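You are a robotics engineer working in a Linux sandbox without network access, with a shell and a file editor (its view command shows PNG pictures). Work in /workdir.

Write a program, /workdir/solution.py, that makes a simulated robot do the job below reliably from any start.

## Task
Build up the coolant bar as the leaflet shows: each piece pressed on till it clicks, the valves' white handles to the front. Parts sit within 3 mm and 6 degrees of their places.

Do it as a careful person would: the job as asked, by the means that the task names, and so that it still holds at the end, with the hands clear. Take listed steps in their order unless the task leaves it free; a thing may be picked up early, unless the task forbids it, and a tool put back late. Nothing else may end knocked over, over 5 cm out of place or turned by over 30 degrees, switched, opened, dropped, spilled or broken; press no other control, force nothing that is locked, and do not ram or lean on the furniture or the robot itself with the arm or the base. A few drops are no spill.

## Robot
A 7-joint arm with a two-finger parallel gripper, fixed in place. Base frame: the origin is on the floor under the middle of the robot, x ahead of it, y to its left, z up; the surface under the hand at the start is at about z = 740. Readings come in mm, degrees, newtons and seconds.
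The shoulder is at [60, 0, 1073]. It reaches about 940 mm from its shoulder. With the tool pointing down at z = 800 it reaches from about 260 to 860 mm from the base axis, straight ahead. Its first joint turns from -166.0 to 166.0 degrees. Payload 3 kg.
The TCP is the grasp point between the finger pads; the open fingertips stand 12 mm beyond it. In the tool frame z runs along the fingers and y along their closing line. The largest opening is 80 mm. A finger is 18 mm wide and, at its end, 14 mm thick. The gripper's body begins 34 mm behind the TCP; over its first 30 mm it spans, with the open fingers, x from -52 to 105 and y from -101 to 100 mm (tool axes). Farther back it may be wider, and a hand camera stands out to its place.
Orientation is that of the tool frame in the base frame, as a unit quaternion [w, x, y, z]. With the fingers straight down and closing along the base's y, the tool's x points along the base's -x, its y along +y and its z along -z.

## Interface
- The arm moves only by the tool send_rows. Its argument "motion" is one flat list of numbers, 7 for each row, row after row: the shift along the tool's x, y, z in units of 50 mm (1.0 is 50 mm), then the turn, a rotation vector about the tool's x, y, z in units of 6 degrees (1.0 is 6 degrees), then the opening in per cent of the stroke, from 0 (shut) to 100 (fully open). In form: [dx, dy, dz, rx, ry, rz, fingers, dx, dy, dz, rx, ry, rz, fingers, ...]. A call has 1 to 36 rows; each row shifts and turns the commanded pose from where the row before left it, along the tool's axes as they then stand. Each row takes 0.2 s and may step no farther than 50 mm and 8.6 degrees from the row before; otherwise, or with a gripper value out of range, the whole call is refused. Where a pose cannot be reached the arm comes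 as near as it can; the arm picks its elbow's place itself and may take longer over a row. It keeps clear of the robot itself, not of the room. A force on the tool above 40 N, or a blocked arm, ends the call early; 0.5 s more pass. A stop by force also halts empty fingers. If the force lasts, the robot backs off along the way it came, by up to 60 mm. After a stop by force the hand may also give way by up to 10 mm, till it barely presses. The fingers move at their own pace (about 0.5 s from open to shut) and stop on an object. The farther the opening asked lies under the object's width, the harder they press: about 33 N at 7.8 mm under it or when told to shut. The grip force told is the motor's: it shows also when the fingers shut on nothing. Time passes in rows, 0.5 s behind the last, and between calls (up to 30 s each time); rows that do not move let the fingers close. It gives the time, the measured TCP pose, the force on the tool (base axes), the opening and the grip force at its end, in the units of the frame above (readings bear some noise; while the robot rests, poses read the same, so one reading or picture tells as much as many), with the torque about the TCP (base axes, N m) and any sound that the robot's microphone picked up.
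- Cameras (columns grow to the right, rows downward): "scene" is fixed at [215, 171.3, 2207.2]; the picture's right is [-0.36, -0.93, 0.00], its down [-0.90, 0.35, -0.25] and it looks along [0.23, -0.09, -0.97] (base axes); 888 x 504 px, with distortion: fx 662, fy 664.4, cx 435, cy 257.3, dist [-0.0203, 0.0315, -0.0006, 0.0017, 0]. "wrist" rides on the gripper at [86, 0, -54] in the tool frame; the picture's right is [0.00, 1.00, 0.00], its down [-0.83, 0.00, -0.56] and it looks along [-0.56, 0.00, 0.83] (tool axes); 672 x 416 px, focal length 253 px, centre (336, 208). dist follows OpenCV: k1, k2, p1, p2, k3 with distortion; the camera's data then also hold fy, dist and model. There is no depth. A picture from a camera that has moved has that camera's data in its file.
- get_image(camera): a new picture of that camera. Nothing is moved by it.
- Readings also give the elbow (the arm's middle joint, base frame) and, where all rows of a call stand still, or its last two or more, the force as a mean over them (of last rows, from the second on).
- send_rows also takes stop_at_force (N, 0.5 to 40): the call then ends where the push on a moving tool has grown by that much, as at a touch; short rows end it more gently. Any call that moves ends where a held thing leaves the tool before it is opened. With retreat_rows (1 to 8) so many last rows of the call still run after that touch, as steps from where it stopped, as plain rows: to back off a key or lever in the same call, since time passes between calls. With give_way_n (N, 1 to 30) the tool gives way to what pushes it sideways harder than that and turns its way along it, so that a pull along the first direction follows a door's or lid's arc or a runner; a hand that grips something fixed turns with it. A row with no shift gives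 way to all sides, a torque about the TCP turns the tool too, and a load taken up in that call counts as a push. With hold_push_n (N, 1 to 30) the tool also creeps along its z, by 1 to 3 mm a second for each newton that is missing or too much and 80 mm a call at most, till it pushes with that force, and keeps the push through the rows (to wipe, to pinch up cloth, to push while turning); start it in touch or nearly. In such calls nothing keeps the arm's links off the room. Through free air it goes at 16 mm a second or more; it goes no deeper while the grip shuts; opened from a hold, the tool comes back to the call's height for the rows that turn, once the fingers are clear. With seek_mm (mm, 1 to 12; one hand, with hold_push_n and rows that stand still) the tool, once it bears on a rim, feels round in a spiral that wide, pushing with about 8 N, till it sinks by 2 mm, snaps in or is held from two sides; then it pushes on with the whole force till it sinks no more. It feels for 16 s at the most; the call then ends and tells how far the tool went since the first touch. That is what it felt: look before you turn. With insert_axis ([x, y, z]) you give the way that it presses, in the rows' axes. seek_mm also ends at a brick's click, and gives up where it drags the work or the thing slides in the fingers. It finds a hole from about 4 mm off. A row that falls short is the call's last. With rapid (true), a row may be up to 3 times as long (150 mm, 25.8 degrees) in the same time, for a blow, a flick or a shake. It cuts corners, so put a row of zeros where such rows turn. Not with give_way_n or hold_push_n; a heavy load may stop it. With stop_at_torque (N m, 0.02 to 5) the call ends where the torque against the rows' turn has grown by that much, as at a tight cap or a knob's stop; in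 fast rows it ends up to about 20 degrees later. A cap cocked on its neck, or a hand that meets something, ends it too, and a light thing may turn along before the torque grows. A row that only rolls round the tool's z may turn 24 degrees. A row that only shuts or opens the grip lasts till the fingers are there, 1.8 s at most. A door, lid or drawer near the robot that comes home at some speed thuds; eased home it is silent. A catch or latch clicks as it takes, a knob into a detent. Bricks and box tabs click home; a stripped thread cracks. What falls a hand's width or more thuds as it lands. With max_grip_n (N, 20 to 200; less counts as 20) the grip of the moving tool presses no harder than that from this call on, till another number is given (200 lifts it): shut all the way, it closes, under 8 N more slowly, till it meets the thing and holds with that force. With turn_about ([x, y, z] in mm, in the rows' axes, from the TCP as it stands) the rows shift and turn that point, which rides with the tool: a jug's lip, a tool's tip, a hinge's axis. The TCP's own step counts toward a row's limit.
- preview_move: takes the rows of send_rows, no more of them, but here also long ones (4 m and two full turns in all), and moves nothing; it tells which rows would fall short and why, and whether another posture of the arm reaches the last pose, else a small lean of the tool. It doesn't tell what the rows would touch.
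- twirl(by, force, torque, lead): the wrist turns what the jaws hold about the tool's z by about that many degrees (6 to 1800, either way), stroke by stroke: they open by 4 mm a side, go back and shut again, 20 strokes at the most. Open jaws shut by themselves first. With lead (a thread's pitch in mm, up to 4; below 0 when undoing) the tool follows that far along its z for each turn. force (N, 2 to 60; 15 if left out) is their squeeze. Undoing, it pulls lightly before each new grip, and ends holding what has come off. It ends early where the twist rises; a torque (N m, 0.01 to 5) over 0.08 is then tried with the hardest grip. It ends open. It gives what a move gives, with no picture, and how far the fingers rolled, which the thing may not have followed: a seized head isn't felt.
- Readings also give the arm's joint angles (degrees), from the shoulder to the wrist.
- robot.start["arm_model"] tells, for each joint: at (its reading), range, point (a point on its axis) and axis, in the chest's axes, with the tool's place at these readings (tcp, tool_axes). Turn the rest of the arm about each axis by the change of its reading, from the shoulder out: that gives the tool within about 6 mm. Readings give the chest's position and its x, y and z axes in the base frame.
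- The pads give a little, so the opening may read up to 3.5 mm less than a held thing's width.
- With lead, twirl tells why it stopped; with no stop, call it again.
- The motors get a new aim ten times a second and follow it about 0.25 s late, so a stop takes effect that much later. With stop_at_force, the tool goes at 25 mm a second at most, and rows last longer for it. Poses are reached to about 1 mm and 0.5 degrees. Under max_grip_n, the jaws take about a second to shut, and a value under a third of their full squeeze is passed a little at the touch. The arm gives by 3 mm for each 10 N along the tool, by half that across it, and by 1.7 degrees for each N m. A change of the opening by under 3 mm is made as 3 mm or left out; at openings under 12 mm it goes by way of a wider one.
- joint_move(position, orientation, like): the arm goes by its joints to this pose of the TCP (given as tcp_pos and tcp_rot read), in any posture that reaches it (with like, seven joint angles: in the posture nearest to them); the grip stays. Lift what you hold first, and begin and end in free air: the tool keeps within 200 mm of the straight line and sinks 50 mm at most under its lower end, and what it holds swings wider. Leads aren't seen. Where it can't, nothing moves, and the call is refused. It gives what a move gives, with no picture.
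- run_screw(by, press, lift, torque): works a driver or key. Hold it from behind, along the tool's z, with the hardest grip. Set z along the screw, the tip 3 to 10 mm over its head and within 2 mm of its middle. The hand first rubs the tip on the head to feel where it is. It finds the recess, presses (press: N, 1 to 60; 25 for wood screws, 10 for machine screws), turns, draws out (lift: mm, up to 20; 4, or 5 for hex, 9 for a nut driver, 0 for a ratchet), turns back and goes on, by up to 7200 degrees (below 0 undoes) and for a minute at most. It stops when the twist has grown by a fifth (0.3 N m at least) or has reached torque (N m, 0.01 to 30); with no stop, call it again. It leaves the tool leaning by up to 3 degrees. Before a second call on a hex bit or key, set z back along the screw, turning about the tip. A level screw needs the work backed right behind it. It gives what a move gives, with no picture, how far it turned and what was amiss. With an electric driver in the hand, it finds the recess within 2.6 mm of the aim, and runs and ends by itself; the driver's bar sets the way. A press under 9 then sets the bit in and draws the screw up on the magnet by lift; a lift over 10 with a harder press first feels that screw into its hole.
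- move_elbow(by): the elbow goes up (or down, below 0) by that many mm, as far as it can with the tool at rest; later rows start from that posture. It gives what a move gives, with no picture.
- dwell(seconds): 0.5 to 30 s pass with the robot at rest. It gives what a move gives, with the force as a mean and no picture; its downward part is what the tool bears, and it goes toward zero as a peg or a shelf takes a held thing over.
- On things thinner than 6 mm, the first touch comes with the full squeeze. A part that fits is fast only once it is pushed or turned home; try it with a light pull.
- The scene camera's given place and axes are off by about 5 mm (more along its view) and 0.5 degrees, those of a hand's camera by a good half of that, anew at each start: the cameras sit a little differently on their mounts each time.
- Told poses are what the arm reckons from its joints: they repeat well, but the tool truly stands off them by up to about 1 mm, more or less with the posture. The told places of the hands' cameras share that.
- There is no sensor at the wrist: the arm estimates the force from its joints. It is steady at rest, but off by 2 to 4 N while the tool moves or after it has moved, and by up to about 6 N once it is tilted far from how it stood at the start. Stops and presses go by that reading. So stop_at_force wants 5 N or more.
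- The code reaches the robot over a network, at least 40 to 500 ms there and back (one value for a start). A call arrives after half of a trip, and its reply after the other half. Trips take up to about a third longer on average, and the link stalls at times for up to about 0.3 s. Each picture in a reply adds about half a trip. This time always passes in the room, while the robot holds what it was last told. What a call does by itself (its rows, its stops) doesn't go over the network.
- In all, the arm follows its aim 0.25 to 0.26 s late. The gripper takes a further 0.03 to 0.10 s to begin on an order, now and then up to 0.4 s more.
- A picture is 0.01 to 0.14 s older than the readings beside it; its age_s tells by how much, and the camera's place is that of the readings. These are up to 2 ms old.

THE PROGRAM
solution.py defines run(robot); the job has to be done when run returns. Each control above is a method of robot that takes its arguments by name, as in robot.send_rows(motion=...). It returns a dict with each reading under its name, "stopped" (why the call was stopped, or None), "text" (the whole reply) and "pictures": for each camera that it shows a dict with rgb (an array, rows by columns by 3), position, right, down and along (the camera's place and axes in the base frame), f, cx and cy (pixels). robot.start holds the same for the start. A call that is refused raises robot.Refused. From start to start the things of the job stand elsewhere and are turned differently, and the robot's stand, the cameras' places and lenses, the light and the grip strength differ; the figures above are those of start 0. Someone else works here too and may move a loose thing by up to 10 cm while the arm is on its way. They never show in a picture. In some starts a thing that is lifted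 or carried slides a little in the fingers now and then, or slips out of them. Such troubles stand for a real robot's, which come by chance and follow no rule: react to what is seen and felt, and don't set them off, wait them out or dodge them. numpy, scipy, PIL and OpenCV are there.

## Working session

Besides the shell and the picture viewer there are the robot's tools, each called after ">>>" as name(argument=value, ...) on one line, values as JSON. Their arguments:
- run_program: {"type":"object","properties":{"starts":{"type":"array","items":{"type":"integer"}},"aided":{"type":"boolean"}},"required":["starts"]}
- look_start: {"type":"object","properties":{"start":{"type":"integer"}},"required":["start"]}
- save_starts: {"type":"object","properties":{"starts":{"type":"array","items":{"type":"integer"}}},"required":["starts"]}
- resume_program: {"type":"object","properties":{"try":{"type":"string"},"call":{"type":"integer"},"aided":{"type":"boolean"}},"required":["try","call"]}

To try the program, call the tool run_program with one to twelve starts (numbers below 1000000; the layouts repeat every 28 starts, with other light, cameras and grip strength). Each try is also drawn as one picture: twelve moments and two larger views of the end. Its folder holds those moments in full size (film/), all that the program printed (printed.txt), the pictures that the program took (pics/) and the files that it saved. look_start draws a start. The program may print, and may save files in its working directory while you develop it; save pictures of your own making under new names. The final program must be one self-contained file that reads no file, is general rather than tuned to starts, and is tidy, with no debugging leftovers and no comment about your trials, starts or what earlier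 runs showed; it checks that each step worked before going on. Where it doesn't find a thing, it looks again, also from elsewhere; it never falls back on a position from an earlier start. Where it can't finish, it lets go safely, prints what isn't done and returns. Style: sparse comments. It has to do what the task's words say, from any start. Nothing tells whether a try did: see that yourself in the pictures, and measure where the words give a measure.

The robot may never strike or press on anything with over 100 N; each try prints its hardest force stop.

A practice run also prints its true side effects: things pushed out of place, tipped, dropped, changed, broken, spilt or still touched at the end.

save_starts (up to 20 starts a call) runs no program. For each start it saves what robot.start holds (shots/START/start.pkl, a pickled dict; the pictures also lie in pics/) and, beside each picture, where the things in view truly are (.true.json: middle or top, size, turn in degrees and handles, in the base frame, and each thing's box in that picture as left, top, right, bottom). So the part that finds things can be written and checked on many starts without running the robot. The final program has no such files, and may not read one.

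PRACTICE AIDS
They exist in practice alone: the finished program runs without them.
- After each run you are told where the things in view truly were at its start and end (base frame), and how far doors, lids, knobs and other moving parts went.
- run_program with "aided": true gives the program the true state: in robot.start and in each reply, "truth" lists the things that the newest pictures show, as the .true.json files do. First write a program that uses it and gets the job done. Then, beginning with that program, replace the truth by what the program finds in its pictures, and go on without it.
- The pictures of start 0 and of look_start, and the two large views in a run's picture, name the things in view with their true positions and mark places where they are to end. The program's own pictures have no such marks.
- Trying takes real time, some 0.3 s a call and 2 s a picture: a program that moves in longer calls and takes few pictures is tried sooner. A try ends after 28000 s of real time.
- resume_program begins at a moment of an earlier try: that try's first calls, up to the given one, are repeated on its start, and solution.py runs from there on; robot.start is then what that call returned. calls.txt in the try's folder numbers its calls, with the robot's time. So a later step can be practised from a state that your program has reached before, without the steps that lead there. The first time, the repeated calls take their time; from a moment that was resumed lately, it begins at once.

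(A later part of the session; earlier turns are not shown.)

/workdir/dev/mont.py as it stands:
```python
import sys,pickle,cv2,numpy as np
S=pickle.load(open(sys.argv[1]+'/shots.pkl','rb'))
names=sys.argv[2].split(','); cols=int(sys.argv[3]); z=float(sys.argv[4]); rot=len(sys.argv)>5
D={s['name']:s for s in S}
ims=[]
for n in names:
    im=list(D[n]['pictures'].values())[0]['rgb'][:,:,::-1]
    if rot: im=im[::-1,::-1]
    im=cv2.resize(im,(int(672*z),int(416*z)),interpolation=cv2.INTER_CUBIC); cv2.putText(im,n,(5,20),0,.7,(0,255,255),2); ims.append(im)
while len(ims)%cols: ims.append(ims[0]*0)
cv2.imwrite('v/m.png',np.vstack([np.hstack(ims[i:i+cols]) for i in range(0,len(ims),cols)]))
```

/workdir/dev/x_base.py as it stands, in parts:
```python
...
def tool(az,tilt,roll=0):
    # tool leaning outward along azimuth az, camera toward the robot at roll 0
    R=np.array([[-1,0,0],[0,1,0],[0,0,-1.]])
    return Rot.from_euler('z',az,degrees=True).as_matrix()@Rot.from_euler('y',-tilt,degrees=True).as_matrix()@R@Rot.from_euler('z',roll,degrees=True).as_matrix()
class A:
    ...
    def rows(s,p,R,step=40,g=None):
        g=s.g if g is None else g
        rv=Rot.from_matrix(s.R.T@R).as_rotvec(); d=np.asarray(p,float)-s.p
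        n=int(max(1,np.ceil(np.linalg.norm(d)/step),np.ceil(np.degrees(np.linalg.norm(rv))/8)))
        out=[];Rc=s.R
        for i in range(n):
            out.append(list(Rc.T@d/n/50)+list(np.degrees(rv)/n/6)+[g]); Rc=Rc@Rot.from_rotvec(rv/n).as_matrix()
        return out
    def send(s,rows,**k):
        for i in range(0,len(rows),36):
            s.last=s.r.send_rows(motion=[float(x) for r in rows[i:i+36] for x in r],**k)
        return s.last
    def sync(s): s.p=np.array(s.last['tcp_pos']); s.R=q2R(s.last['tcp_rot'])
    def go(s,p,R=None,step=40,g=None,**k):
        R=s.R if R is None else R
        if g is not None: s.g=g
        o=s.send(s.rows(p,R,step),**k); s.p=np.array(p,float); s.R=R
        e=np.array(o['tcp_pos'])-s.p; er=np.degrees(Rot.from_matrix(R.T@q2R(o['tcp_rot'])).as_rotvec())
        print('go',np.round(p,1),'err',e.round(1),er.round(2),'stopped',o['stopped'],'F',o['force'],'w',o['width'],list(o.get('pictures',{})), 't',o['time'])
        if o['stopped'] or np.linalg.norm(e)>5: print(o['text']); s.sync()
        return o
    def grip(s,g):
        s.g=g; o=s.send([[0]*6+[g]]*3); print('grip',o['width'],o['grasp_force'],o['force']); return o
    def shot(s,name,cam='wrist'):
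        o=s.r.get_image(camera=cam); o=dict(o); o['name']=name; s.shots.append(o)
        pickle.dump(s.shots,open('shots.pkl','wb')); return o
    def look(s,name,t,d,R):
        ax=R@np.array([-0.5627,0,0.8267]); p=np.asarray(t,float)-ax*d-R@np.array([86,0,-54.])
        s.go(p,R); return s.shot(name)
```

>>> run_program(starts=[0], aided=true)

```text
start 0: the program ran to its end; ended at 120 s after 78 calls; force stops 3, the hardest at 40 N; side effects: none; picture: runs/005_start0/film.png
truly, at the start (base frame, mm): blanking cap middle [696.0, 179.0, 752.0], turned -42.0 degrees; red valve middle [638.0, 367.0, 781.0], turned -77.0 degrees; green valve middle [480.0, 258.0, 750.0], turned 73.0 degrees; yellow valve middle [655.0, 291.0, 781.0], turned -65.0 degrees; long jointed pipe middle [705.0, -330.0, 823.0], turned -82.0 degrees; short jointed pipe middle [797.0, -378.0, 753.0], turned -61.0 degrees; medium jointed pipe middle [632.0, 31.0, 789.0], turned 129.0 degrees; jet nozzle middle [730.0, 2.0, 749.0], turned 16.0 degrees; fan nozzle middle [562.0, -346.0, 750.0], turned 105.0 degrees; rose nozzle middle [690.0, -174.0, 759.0], turned 39.0 degrees; pipe board middle [666.0, -335.0, 751.0], turned -82.0 degrees
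truly, at the end (base frame, mm): blanking cap middle [696.0, 179.0, 752.0], turned -42.0 degrees; red valve middle [638.0, 367.0, 781.0], turned -77.0 degrees; green valve middle [480.0, 258.0, 750.0], turned 73.0 degrees; yellow valve middle [655.0, 291.0, 781.0], turned -65.0 degrees; long jointed pipe middle [705.0, -330.0, 823.0], turned -82.0 degrees; short jointed pipe middle [797.0, -378.0, 753.0], turned -61.0 degrees; medium jointed pipe middle [632.0, 31.0, 789.0], turned 129.0 degrees; jet nozzle middle [730.0, 2.0, 749.0], turned 16.0 degrees; fan nozzle middle [562.0, -346.0, 750.0], turned 105.0 degrees; rose nozzle middle [690.0, -174.0, 759.0], turned 39.0 degrees; pipe board middle [666.0, -335.0, 751.0], turned -82.0 degrees
, 0.926, -0.378]
force: [-1.4, 0.9, 1.4]
ft_torque: [0.15, -0.12, 0.45]
width: 28.1
grasp_force: 0.0
joint angles: [-22.5, 18.2, 22.2, 152.9, -83.2, 51.7, 76.7]
elbow: [230.1, -37.0, 1348.9]
joints allow a turn about the tool's z of: [40.0, -280.0]
chest position: [-0.3, -0.1, 1073.0]
chest axes: [[1.0, 0.0, 0.0002], [0.0, 1.0, 0.0], [-0.0002, 0.0, 1.0]]
stops so far: 3, the hardest at 40 N
stopped in row 1: the force on the tool passed its limit at 40 N (the readings are from after the stop); the commanded pose is now the measured one
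go [400 -80 815] err [-0.1  0.7  0.3] [ 0.08 -0.3  -0.29] stopped None F [-0.9, -1.1, -1.2] w 28.1 [] t 103.4
go [400 -80 775] err [ 0.7 -0.4 -0.1] [-0.28 -0.11 -0.02] stopped None F [-1.1, 0.6, -0.5] w 28.1 [] t 104.3
PROBE side -20 down in tool [-0.    -0.344  0.939] h 21.5 [0.0, 1.6, 1.2] [-0.02, 0.12, 0.06] [-74.5, 27.6, 45.4, 157.8, -9.1, 12.9, -21.7] stopped in row 6: the force on the tool changed by as much as was asked; the commanded pose now lies on the row's line, as far along as the tool got
go [400 -80 815] err [ 0.8  0.6 -0.9] [ 0.08 -0.13  0.09] stopped None F [-1.1, 0.2, -0.6] w 28.1 [] t 107.3
go [400 -80 825] err [0.4 1.  0. ] [-0.13 -0.08 -0.14] stopped None F [0.5, 0.8, -1.1] w 28.1 [] t 108.3
go [400 -80 785] err [0.3 0.3 0.1] [-0.27  0.03 -0.11] stopped None F [-1.3, -0.4, 1.2] w 28.1 [] t 109.1
PROBE side -30 down in tool [ 0.    -0.5    0.866] h 24.6 [0.1, 0.2, 1.3] [-0.03, 0.26, 0.09] [-85.3, 33.7, 51.9, 155.0, -4.3, 20.9, -30.2] stopped in row 9: the force on the tool changed by as much as was asked; the commanded pose now lies on the row's line, as far along as the tool got
go [400 -80 825] err [-0.2  1.2 -0.7] [ 0.2  -0.11 -0.03] stopped None F [-0.7, 0.3, -0.7] w 28.1 [] t 112.5
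go [400 -80 850] err [-0.5  0.6  0.6] [-0.03  0.04 -0.11] stopped None F [0.9, -0.8, -2.1] w 28.1 [] t 113.6
go [400 -80 810] err [-0.1 -0.1 -0.1] [-0.18 -0.11 -0.04] stopped None F [-0.5, -0.6, -0.7] w 28.1 [] t 114.4
PROBE side -45 down in tool [ 0.002 -0.705  0.709] h 41.1 [-0.7, 0.4, 0.1] [-0.07, -0.02, -0.16] [-96.1, 41.4, 56.9, 150.3, 0.8, 35.0, -38.2] stopped in row 12: the force on the tool changed by as much as was asked; the commanded pose now lies on the row's line, as far along as the tool got
go [400 -80 850] err [ 0.  -0.4  0.4] [ 0.33 -0.11 -0.04] stopped None F [0.0, -0.2, -1.7] w 28.1 [] t 118.4
go [ 400 -100 1000] err [ 0.1 -0.7  0.5] [ 0.23 -0.23  0.  ] stopped None F [-0.2, 0.8, -1.2] w 28.1 [] t 120.2
```

```bash
cd /workdir; grep PROBE $(ls -d runs/* | tail -1)/printed.txt | cut -c1-230
```

```text
PROBE cam low 0 down in tool [-0.003  0.     1.   ] h 12.6 [-0.4, 0.5, 1.0] [-0.09, 0.0, 0.14] [7.3, 19.2, 0.5, 161.3, 30.9, -0.5, -113.2] stopped in row 6: the force on the tool passed its limit at 40 N (the readings are from aft
PROBE cam low 20 down in tool [ 0.343 -0.     0.94 ] h 14.9 [-0.5, 0.9, 0.1] [-0.08, -0.09, -0.04] [6.7, 18.2, -5.2, 154.3, 73.3, 22.7, -160.0] stopped in row 9: the force on the tool passed its limit at 40 N (the readings are fro
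PROBE cam low 30 down in tool [0.5   0.    0.866] h 15.5 [0.2, -0.4, 0.4] [-0.05, 0.05, 0.02] [3.3, 19.2, -8.3, 152.5, 73.1, 34.3, -165.2] stopped in row 13: the force on the tool changed by as much as was asked; the commanded pos
PROBE cam low 40 down in tool [0.641 0.003 0.768] h 24.0 [-1.2, 0.3, -1.8] [0.01, -0.09, -0.17] [-0.2, 19.9, -11.0, 150.9, 71.0, 46.0, -168.2] stopped in row 17: the force on the tool changed by as much as was asked; the commanded
PROBE cam low 50 down in tool [ 0.763 -0.002  0.646] h 41.6 [-0.2, 0.8, -1.2] [0.05, -0.02, -0.14] [-3.8, 20.4, -13.3, 149.1, 67.5, 57.8, -168.8] stopped in row 15: the force on the tool changed by as much as was asked; the comman
PROBE cam low 60 down in tool [ 0.869 -0.002  0.495] h 60.8 [-0.7, -0.3, -2.2] [0.22, 0.05, -0.09] [-7.8, 22.2, -14.7, 146.5, 65.0, 70.1, -170.1] stopped in row 15: the force on the tool changed by as much as was asked; the comman
PROBE cam high -30 down in tool [-0.499  0.001  0.867] h 15.4 [-0.6, 0.5, 1.6] [0.15, 0.06, 0.24] [-30.1, 20.1, 16.8, 152.1, -90.4, 34.4, -17.1] stopped in row 9: the force on the tool changed by as much as was asked; the commande
PROBE cam high -45 down in tool [-0.709 -0.002  0.706] h 15.6 [-0.5, 1.1, 0.7] [0.01, 0.1, 0.36] [-22.4, 23.7, 18.9, 150.5, -88.8, 52.3, -9.7] stopped in row 11: the force on the tool changed by as much as was asked; the commanded
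PROBE cam high -55 down in tool [-0.817  0.006  0.576] h 16.8 [-1.8, 1.4, 2.9] [0.28, 0.01, 0.5] [-17.1, 27.2, 19.0, 148.8, -87.9, 63.4, -5.5] stopped in row 12: the force on the tool changed by as much as was asked; the commanded
PROBE cam high -62 down in tool [-0.883 -0.004  0.47 ] h 25.0 [-1.5, 2.0, 1.2] [-0.01, -0.01, 0.5] [-13.1, 29.2, 18.8, 147.3, -85.1, 71.3, -4.8] stopped in row 10: the force on the tool changed by as much as was asked; the command
PROBE cam high -70 down in tool [-0.938  0.001  0.346] h 33.7 [-5.1, 3.7, 7.2] [0.57, -0.04, 0.69] [-8.7, 31.9, 18.0, 145.5, -83.0, 79.6, -2.9] stopped in row 11: the force on the tool changed by as much as was asked; the commande
PROBE cam high -80 down in tool [-0.986  0.001  0.168] h 44.2 [-2.8, 1.9, 1.5] [0.15, 0.03, 0.73] [-4.6, 36.7, 17.8, 142.2, -80.4, 91.1, -0.6] stopped in row 14: the force on the tool changed by as much as was asked; the commanded
PROBE side 20 down in tool [-0.004  0.343  0.939] h 21.3 [-2.0, 1.3, 4.0] [0.02, -0.03, 0.24] [-32.9, 18.2, 16.6, 153.6, -83.8, 24.4, 64.7] stopped in row 6: the force on the tool changed by as much as was asked; the commanded pos
PROBE side 30 down in tool [0.004 0.5   0.866] h 25.0 [-0.9, 1.6, 2.7] [0.07, 0.11, 0.14] [-28.5, 18.0, 18.9, 153.4, -85.9, 35.2, 72.3] stopped in row 9: the force on the tool changed by as much as was asked; the commanded pose no
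PROBE side 45 down in tool [0.    0.701 0.713] h 41.0 [-1.5, 1.9, 0.3] [-0.12, -0.05, 0.38] [-22.5, 18.1, 22.3, 153.0, -83.1, 51.8, 76.7] stopped in row 12: the force on the tool changed by as much as was asked; the commanded pose
PROBE side -20 down in tool [-0.    -0.344  0.939] h 21.5 [0.0, 1.6, 1.2] [-0.02, 0.12, 0.06] [-74.5, 27.6, 45.4, 157.8, -9.1, 12.9, -21.7] stopped in row 6: the force on the tool changed by as much as was asked; the commanded pos
PROBE side -30 down in tool [ 0.    -0.5    0.866] h 24.6 [0.1, 0.2, 1.3] [-0.03, 0.26, 0.09] [-85.3, 33.7, 51.9, 155.0, -4.3, 20.9, -30.2] stopped in row 9: the force on the tool changed by as much as was asked; the commanded pos
PROBE side -45 down in tool [ 0.002 -0.705  0.709] h 41.1 [-0.7, 0.4, 0.1] [-0.07, -0.02, -0.16] [-96.1, 41.4, 56.9, 150.3, 0.8, 35.0, -38.2] stopped in row 12: the force on the tool changed by as much as was asked; the commanded 
```

```bash
cd /workdir; cat dev/x_base.py > solution.py; cat >> solution.py <<'EOF'
def run(robot):
    a=A(robot)
    p=robot.start['pictures']['scene']; c=p['position']; al=p['along']
    t=c+al*430-[0,0,70]; print(c,al,t)
    az=np.degrees(np.arctan2(al[1],al[0]))
    for k in (0,1,2,3):
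        a.go(t,tool(az+90*k,0) ,g=100 if k%2==0 else 35); a.shot(f'h{k}','scene')
    a.go(t,tool(az+90,0))
    a.go(t,tool(az+90,0)@Rot.from_euler('x',30,degrees=True).as_matrix()); a.shot('h4','scene')
    a.go(t,tool(az+90,0)@Rot.from_euler('x',-30,degrees=True).as_matrix()); a.shot('h5','scene')
    for g in (100,75,50,35,25,0):
        a.grip(g); a.send([[0]*6+[g]]*3); a.shot(f'g{g}')
EOF
```

```text
(no output)
```

>>> run_program(starts=[14])

```text
start 14: the program ran to its end; ended at 47 s after 31 calls; force stops 0; side effects: none; picture: runs/006_start14/film.png
truly, at the start (base frame, mm): blanking cap middle [401.0, 570.0, 764.0], turned -16.0 degrees; red valve middle [328.0, 663.0, 781.0], turned -17.0 degrees; green valve middle [375.0, 514.0, 754.0], turned -31.0 degrees; yellow valve middle [403.0, 641.0, 781.0], turned -5.0 degrees; long jointed pipe middle [800.0, 229.0, 823.0], turned -19.0 degrees; short jointed pipe middle [751.0, 417.0, 753.0], turned -63.0 degrees; medium jointed pipe middle [625.0, 226.0, 753.0], turned -12.0 degrees; jet nozzle middle [622.0, 469.0, 749.0], turned 114.0 degrees; fan nozzle middle [665.0, 227.0, 752.0], turned 19.0 degrees; rose nozzle middle [545.0, 299.0, 759.0], turned 8.0 degrees
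truly, at the end (base frame, mm): blanking cap middle [401.0, 570.0, 764.0], turned -16.0 degrees; red valve middle [328.0, 663.0, 781.0], turned -17.0 degrees; green valve middle [375.0, 514.0, 754.0], turned -31.0 degrees; yellow valve middle [403.0, 641.0, 781.0], turned -5.0 degrees; long jointed pipe middle [800.0, 229.0, 823.0], turned -19.0 degrees; medium jointed pipe middle [625.0, 226.0, 753.0], turned -12.0 degrees; jet nozzle middle [622.0, 469.0, 749.0], turned 114.0 degrees; fan nozzle middle [665.0, 227.0, 752.0], turned 19.0 degrees; rose nozzle middle [545.0, 299.0, 759.0], turned 8.0 degrees; valve board middle [355.0, 622.0, 751.0], turned -17.0 degrees
[-110.9  725.6 1373.6] [ 0.727  -0.3764 -0.5743] [ 201.71   563.748 1056.651]
go [ 201.7  563.7 1056.7] err [-0.5  0.6  0.4] [-0.05 -0.22 -0.08] stopped None F [-0.5, 0.8, 0.9] w 79.9 [] t 3.2
go [ 201.7  563.7 1056.7] err [-0.1  0.5 -0.5] [-0.06  0.1  -0.3 ] stopped None F [0.6, 0.0, 0.3] w 27.9 [] t 7.1
go [ 201.7  563.7 1056.7] err [ 0.3  0.6 -0.9] [-0.06  0.25 -0.41] stopped None F [-0.8, 1.1, 1.9] w 79.9 [] t 10.9
go [ 201.7  563.7 1056.7] err [ 0.2  0.2 -0.5] [ 0.1   0.06 -0.05] stopped None F [0.3, 0.4, 1.1] w 27.5 [] t 14.8
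go [ 201.7  563.7 1056.7] err [ 0.9  0.1 -0.5] [-7.000e-02  1.100e-01  9.337e+01] stopped None F [0.9, -0.9, 1.1] w 27.5 [] t 19.2
go [ 201.7  563.7 1056.7] err [-0.4  0.3 -0.4] [-0.15 47.11 80.86] stopped None F [-1.6, 0.0, 0.0] w 27.5 [] t 20.9
go [ 201.7  563.7 1056.7] err [-0.   0.4 -0.7] [ 3.000e-02 -4.687e+01  8.081e+01] stopped None F [1.5, -0.9, 0.8] w 27.5 [] t 24.0
grip 79.7 0.1 [0.9, -1.0, 1.2]
grip 59.8 0.1 [0.9, -1.0, 1.2]
grip 39.8 0.1 [0.9, -1.0, 1.1]
grip 27.7 0.1 [0.9, -1.0, 1.2]
grip 19.8 0.1 [1.0, -1.0, 1.1]
grip 0.0 27.9 [0.9, -1.0, 1.3]
```

```bash
cd /workdir; python3 dev/mont.py $(ls -d runs/* | tail -1) h0,h1,h2,h3,h4,h5 2 1.4
```

```text
(no output)
```

View /workdir/v/m.png

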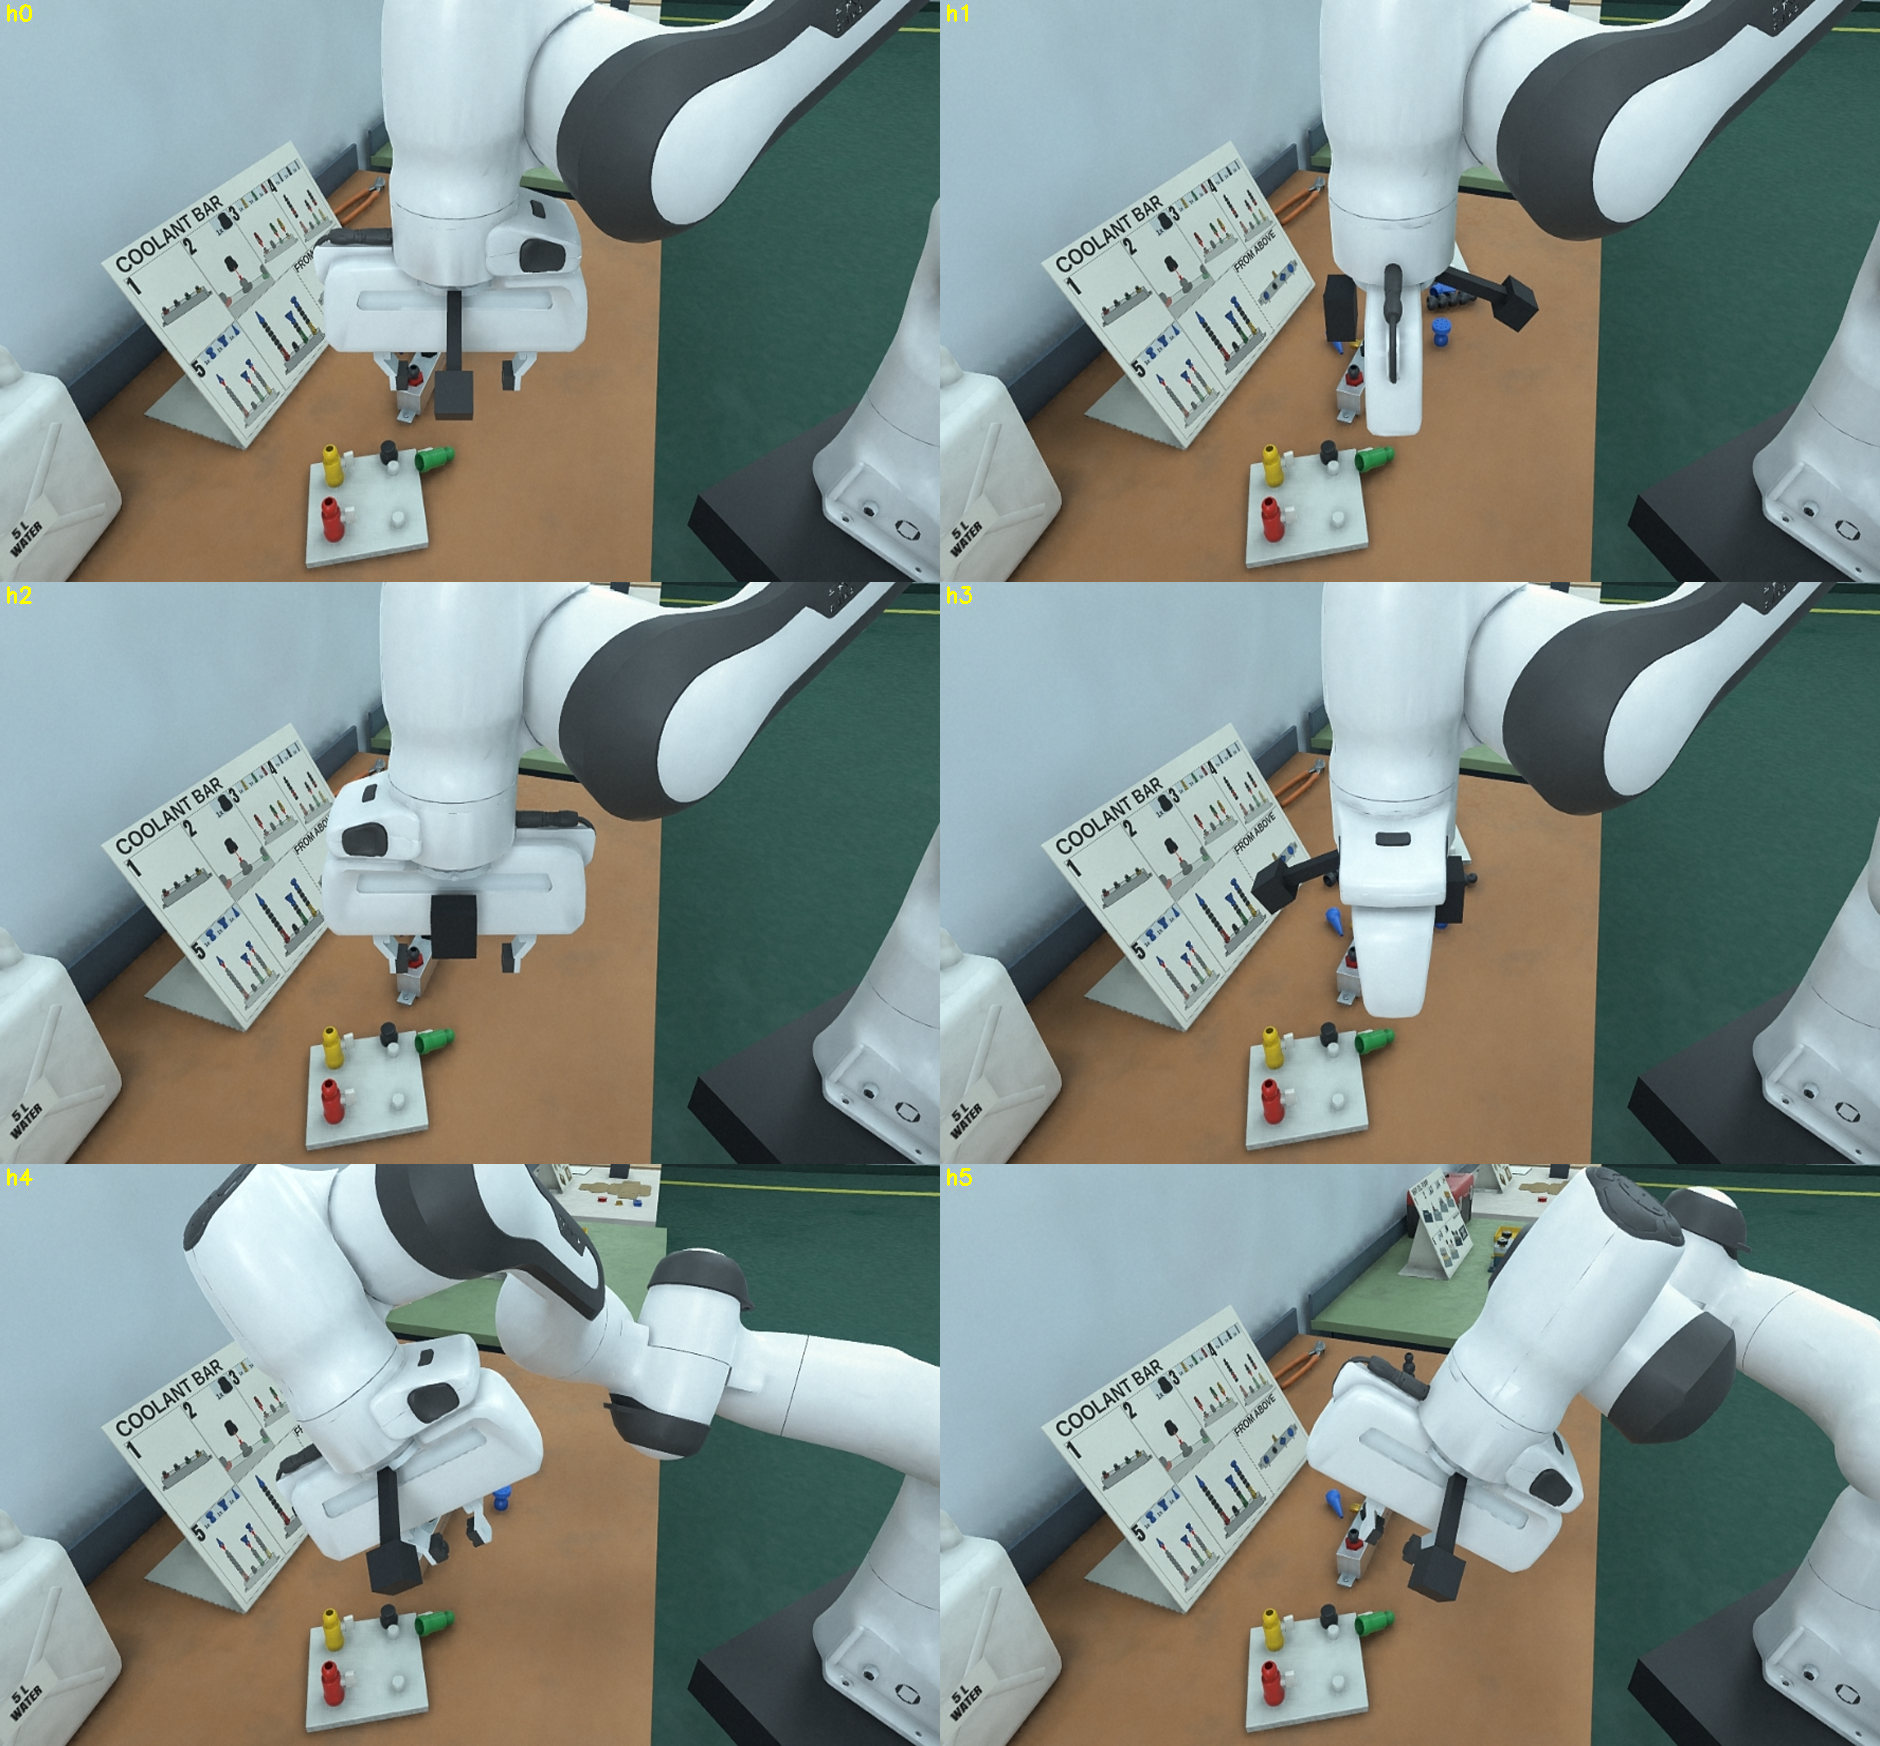

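```bash
cd /workdir; cat > dev/handfit.py <<'EOF'
import pickle,cv2,numpy as np,itertools
from scipy.spatial.transform import Rotation as Rot
S=pickle.load(open('runs/006_start14/shots.pkl','rb')); D={s['name']:s for s in S}
p0=pickle.load(open('shots/14/start.pkl','rb'))['pictures']['scene']
exec(open('dev/x_base.py').read())
az=np.degrees(np.arctan2(p0['along'][1],p0['along'][0])); t=np.array([201.7,564.2,1056.4])
def box(x,y,z): return np.array(list(itertools.product(x,y,z)),float)
camR=np.array([[0,1,0],[-.8267,0,-.5627],[-.5627,0,.8267]])
parts=[np.r_[box((-17,17),(-92,92),(-34,)),box((-21,21),(-101,100),(-42,)),box((-31,31),(-104,100),(-95,)),box((-28,28),(-104,96),(-102,))],
 box((-53,-26),(-17,17),(-45,-92)), box((-13,13),(-13,13),(-24,0))@camR+[86,0,-54], np.r_[box((85,95),(-6,6),(-62,-72)),box((25,),(-6,6),(-92,-104))],
 box((-32,32),(0,100),(-102,-150)), box((-12,12),(-104,0),(-100,-128)),
 np.array([[45*np.cos(a),45*np.sin(a),z] for a in np.arange(0,6.28,.3) for z in (-100,-290)])]
ims=[]
for k in range(4):
    p=D[f'h{k}']['pictures']['scene']; R=tool(az+90*k,0)
    Rc=np.array([p['right'],p['down'],p['along']]); K=np.array([[p['f'],0,p['cx']],[0,p['fy'],p['cy']],[0,0,1]])
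    im=cv2.resize(p['rgb'][:,:,::-1],None,fx=3,fy=3,interpolation=cv2.INTER_CUBIC); w=40 if k%2==0 else 14
    for P in parts+[box((-9,9),(w,w+14),(12,-34)),box((-9,9),(-w,-w-14),(12,-34))]:
        X=(P@R.T+t-p['position'])@Rc.T
        uv=cv2.projectPoints(X,np.zeros(3),np.zeros(3),K,np.array(p['dist']))[0][:,0]*3+[-12,0]
        cv2.polylines(im,[cv2.convexHull(uv.astype(np.int32))],True,(0,0,255),1)
    ims.append(im[300:1200,780:1780])
cv2.imwrite('v/m1.png',np.vstack([np.hstack(ims[:2]),np.hstack(ims[2:])]))
ims=[cv2.resize(D[f'g{g}']['pictures']['wrist']['rgb'][256:416,170:500,::-1],None,fx=3,fy=3,interpolation=cv2.INTER_CUBIC) for g in (100,75,50,35,25,0)]
ims=[(255*(i/255.)**.6).astype(np.uint8) for i in ims]
cv2.imwrite('v/m2.png',np.vstack([np.hstack(ims[i:i+2]) for i in (0,2,4)]))
EOF
python3 dev/handfit.py
```

```text
(no output)
```

View /workdir/v/m1.png

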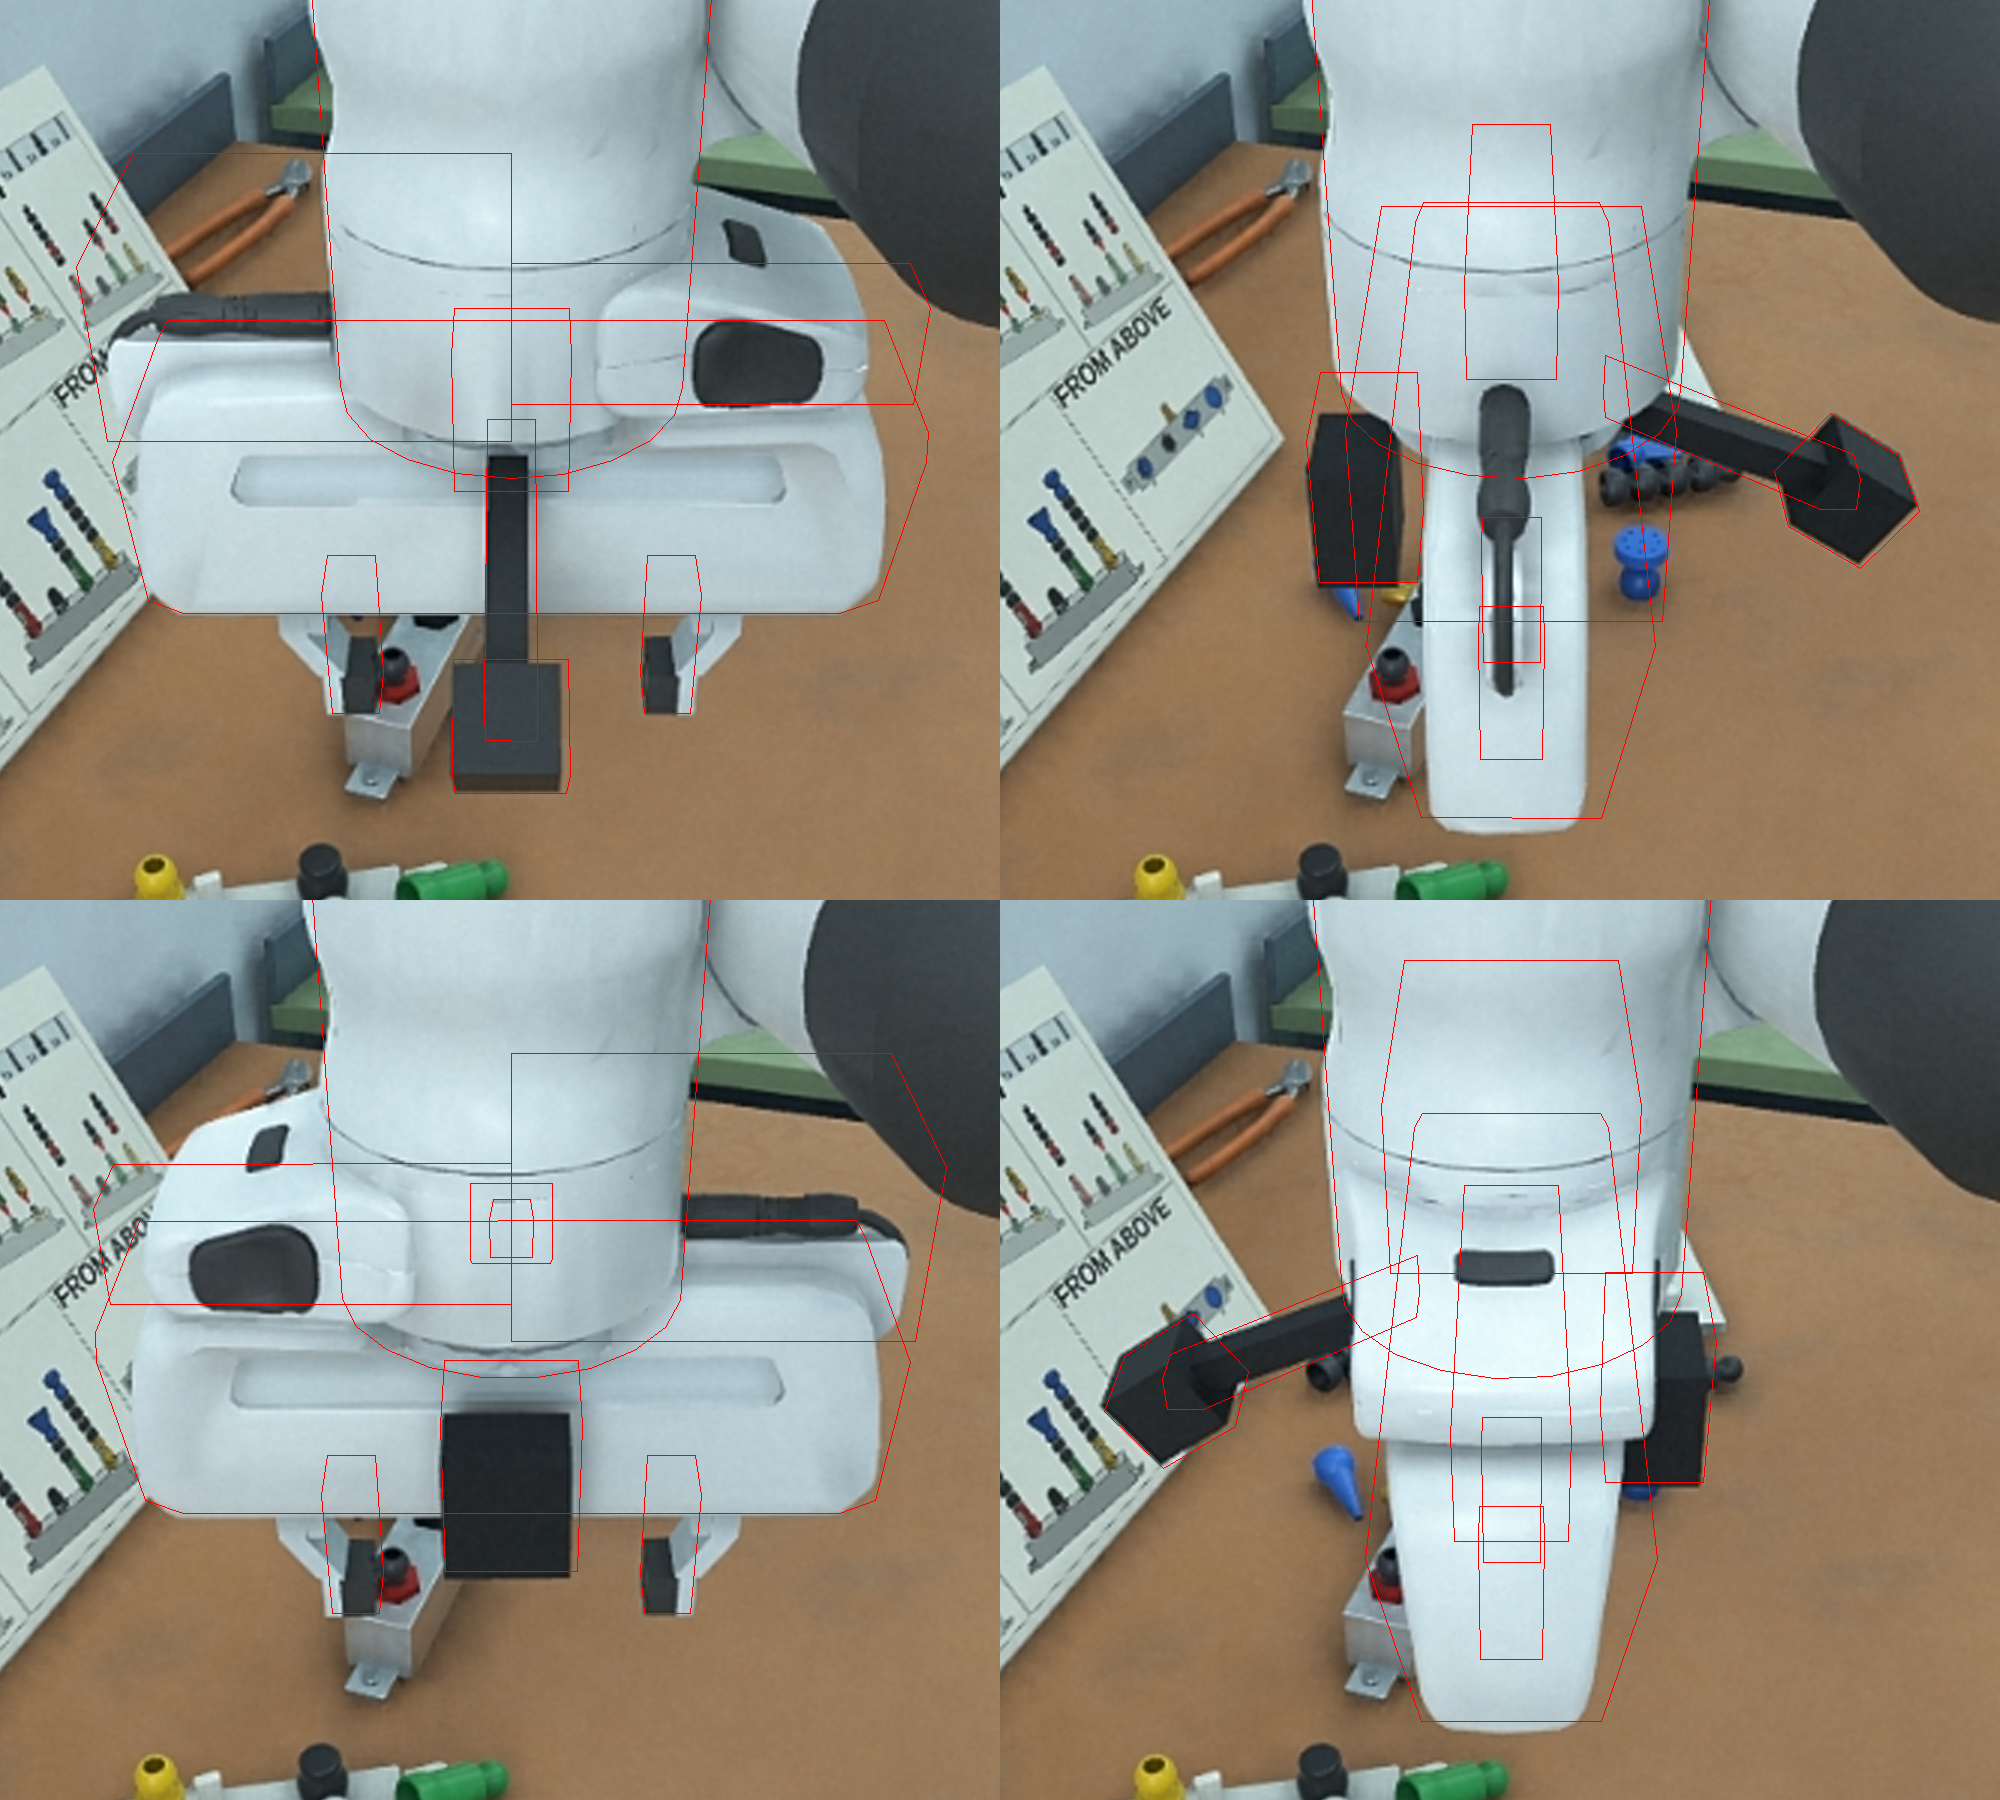

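View /workdir/v/m2.png

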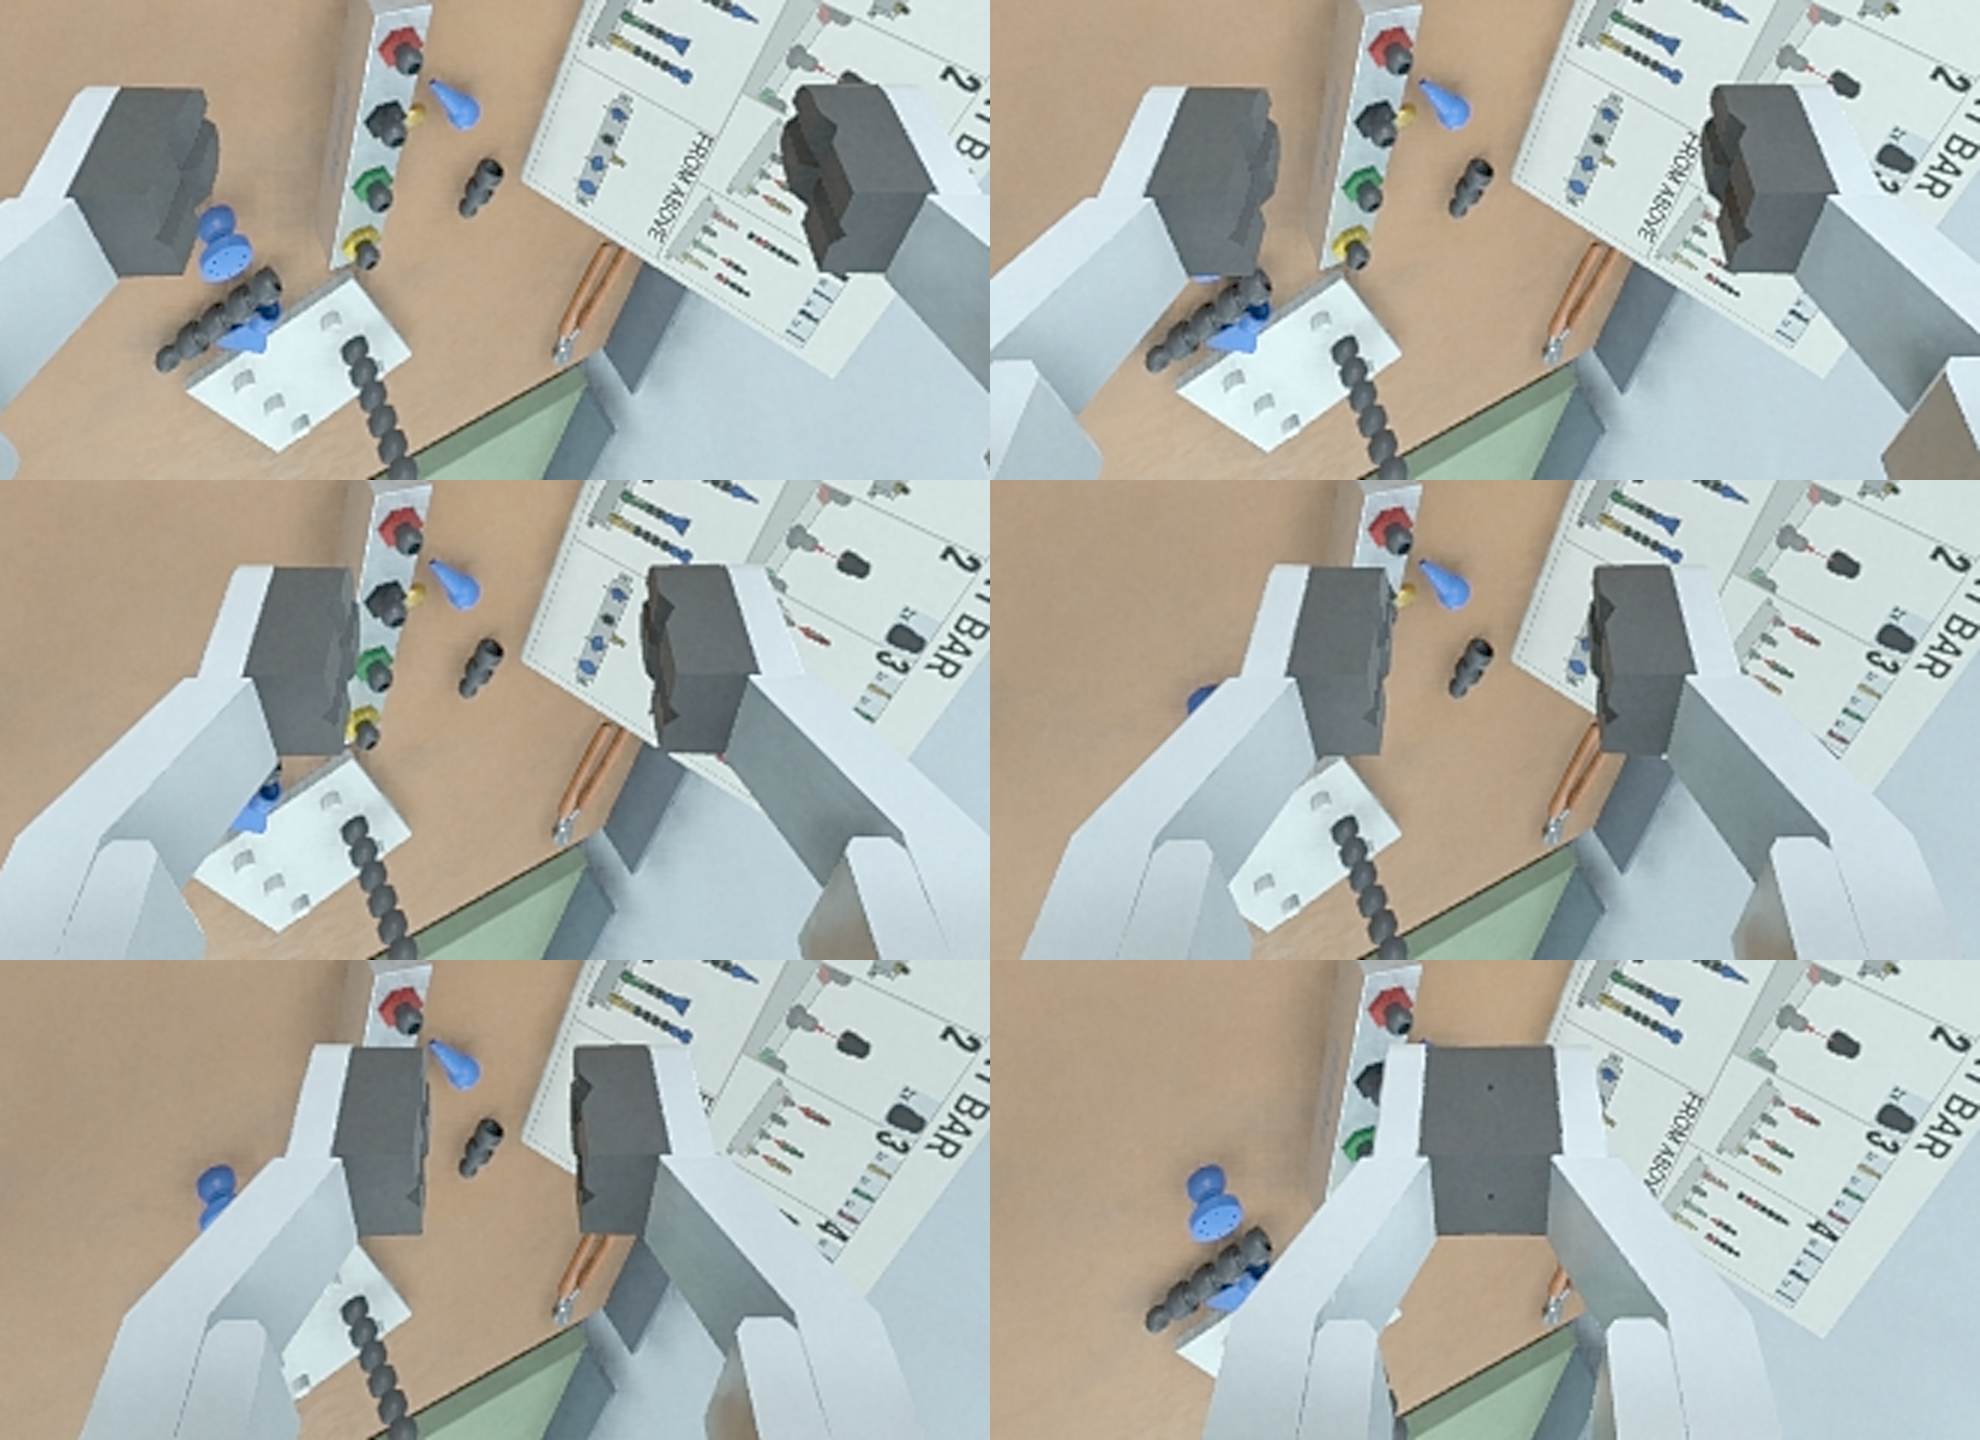

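```bash
cd /workdir; cat > dev/x_more.py <<'EOF'
def frame(t):
    return t
class B(A):
    def settle(s,p,n=2):
        for i in range(n):
            e=np.array(p)-s.last['tcp_pos']
            if np.linalg.norm(e)<0.35: break
            t=s.p+e; s.send(s.rows(t,s.R)); s.p=t
        print('  settled',(np.array(s.last['tcp_pos'])-p).round(1))
    def truth(s,n,name,cam='wrist'):
        o=s.shot(name,cam); T=[t for t in o['truth'] if t['name'] in n]
        for t in T: print('   TRUTH',name,t['name'],t['centre'],'yaw',t['yaw'],'tilt',t['tilt'])
        return T[0] if T else None
    def press(s,p,fmax=32,step=2.0,maxn=22):
        f0=np.array(s.last['force'])
        for i in range(maxn):
            e=np.array(p)-s.last['tcp_pos']; t=s.p+[0.7*e[0],0.7*e[1],-step]
            o=s.send(s.rows(t,s.R,step=1)); s.p=t
            h=[l for l in o['text'].split('\n') if l.startswith('heard')]
            print('  ',(np.array(o['tcp_pos'])-p).round(1),o['force'],o['ft_torque'],o['width'],h)
            if o['stopped']: s.sync(); print(o['stopped']); return False
            if h:
                print(o.keys()); return True
            if o['force'][2]>fmax: return False
    def unload(s,p):
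        t=s.p.copy(); t[2]=s.last['tcp_pos'][2]; s.send(s.rows(t,s.R,step=3)); s.p=t
        s.settle([p[0],p[1],s.last['tcp_pos'][2]]); print('  unloaded',s.last['force'])
EOF
cat dev/x_base.py dev/x_more.py > solution.py; cat >> solution.py <<'EOF'
def run(robot):
    a=B(robot)
    T={t['name']:t for t in robot.start['truth']}
    up=np.array([0,0,1.])
    def pick(n,p,R,hi=960,g=55):
        p=np.array(p,float)
        a.go([p[0],p[1],hi],R,g=g); a.go(p-R[:,2]*30,R); a.go(p,R,step=10); a.settle(p)
        a.truth(n,n+'_pre'); a.grip(0); a.truth(n,n+'_grip')
        a.go(p+30*up,R,step=10); a.go([p[0],p[1],hi],R); return a.truth(n,n+'_lift')
    def over(n,p,R,hi=960):
        p=np.array(p,float)
        a.go([a.p[0],a.p[1],hi]); a.go([p[0],p[1],hi],R); a.go(p+18*up,R); a.settle(p+18*up); a.truth(n,n+'_above'); a.go(p+8*up,R,step=3); return p
    def leave(n,hi=960,others=''):
        a.grip(55); a.go(a.p-a.R[:,2]*30); a.truth(n+others,n+'_done'); a.go([a.p[0],a.p[1],hi])
    def axis(n):
        t=T[n]; h=np.radians(t['yaw']-90); return list(np.array(t['centre'][:2])-8*np.array([np.cos(h),np.sin(h)]))
    RED,GRN,YEL=[594.4,96.7],[594.4,-33.2],[594.5,-98.2]
    n='red valve'; pick(n,axis(n)+[786],tool(13,0),920); p=over(n,RED+[825],tool(70,0),920); a.press(p); a.unload(p); a.truth(n,'snap')
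    for k in range(6,-1,-1):
        o=a.go(a.p,tool(10*k,0)); print(o['ft_torque'])
    a.settle([p[0],p[1],a.last['tcp_pos'][2]]); a.truth(n,'twisted'); leave(n,920)
    n='yellow valve'; pick(n,axis(n)+[786],tool(25,0),920); p=over(n,YEL+[825],tool(0,0),920); a.press(p,fmax=4,step=1.5); a.unload(p); a.grip(55); a.truth(n,'loose')
    a.grip(0); a.truth(n,'again'); a.press(p); a.unload(p); leave(n,920)
    a.go([600,-200,1000])
    n='medium jointed pipe'; pick(n,[632,30.5,812],tool(0,0),980); p=over(n,YEL+[836+72],tool(0,0),980); a.press(p); a.unload(p); leave(n,1000,'yellow valve')
    n='long jointed pipe'; pick(n,[705,-330.5,867],tool(0,0),1090); p=over(n,RED+[836+115],tool(0,0),1090); a.press(p); a.unload(p); leave(n,1090,'red valve')
    n='rose nozzle'; pick(n,[690,-174.5,773],tool(-60,0),1090,g=65); p=over(n,YEL+[922+33],tool(0,0),1090); a.press(p); a.unload(p); leave(n,1090,'yellow valve medium jointed pipe')
    # lying valve: socket toward the robot, top along -17 degrees
    n='green valve'; ax=np.array([np.cos(np.radians(-17)),np.sin(np.radians(-17)),0])
    a.go([400,200,1090]); a.look('gv',[480,252,750],180,tool(0,-30))
    a.go([400,200,1090],tool(0,0)); a.shot('end','scene')
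EOF
```

```text
(no output)
```

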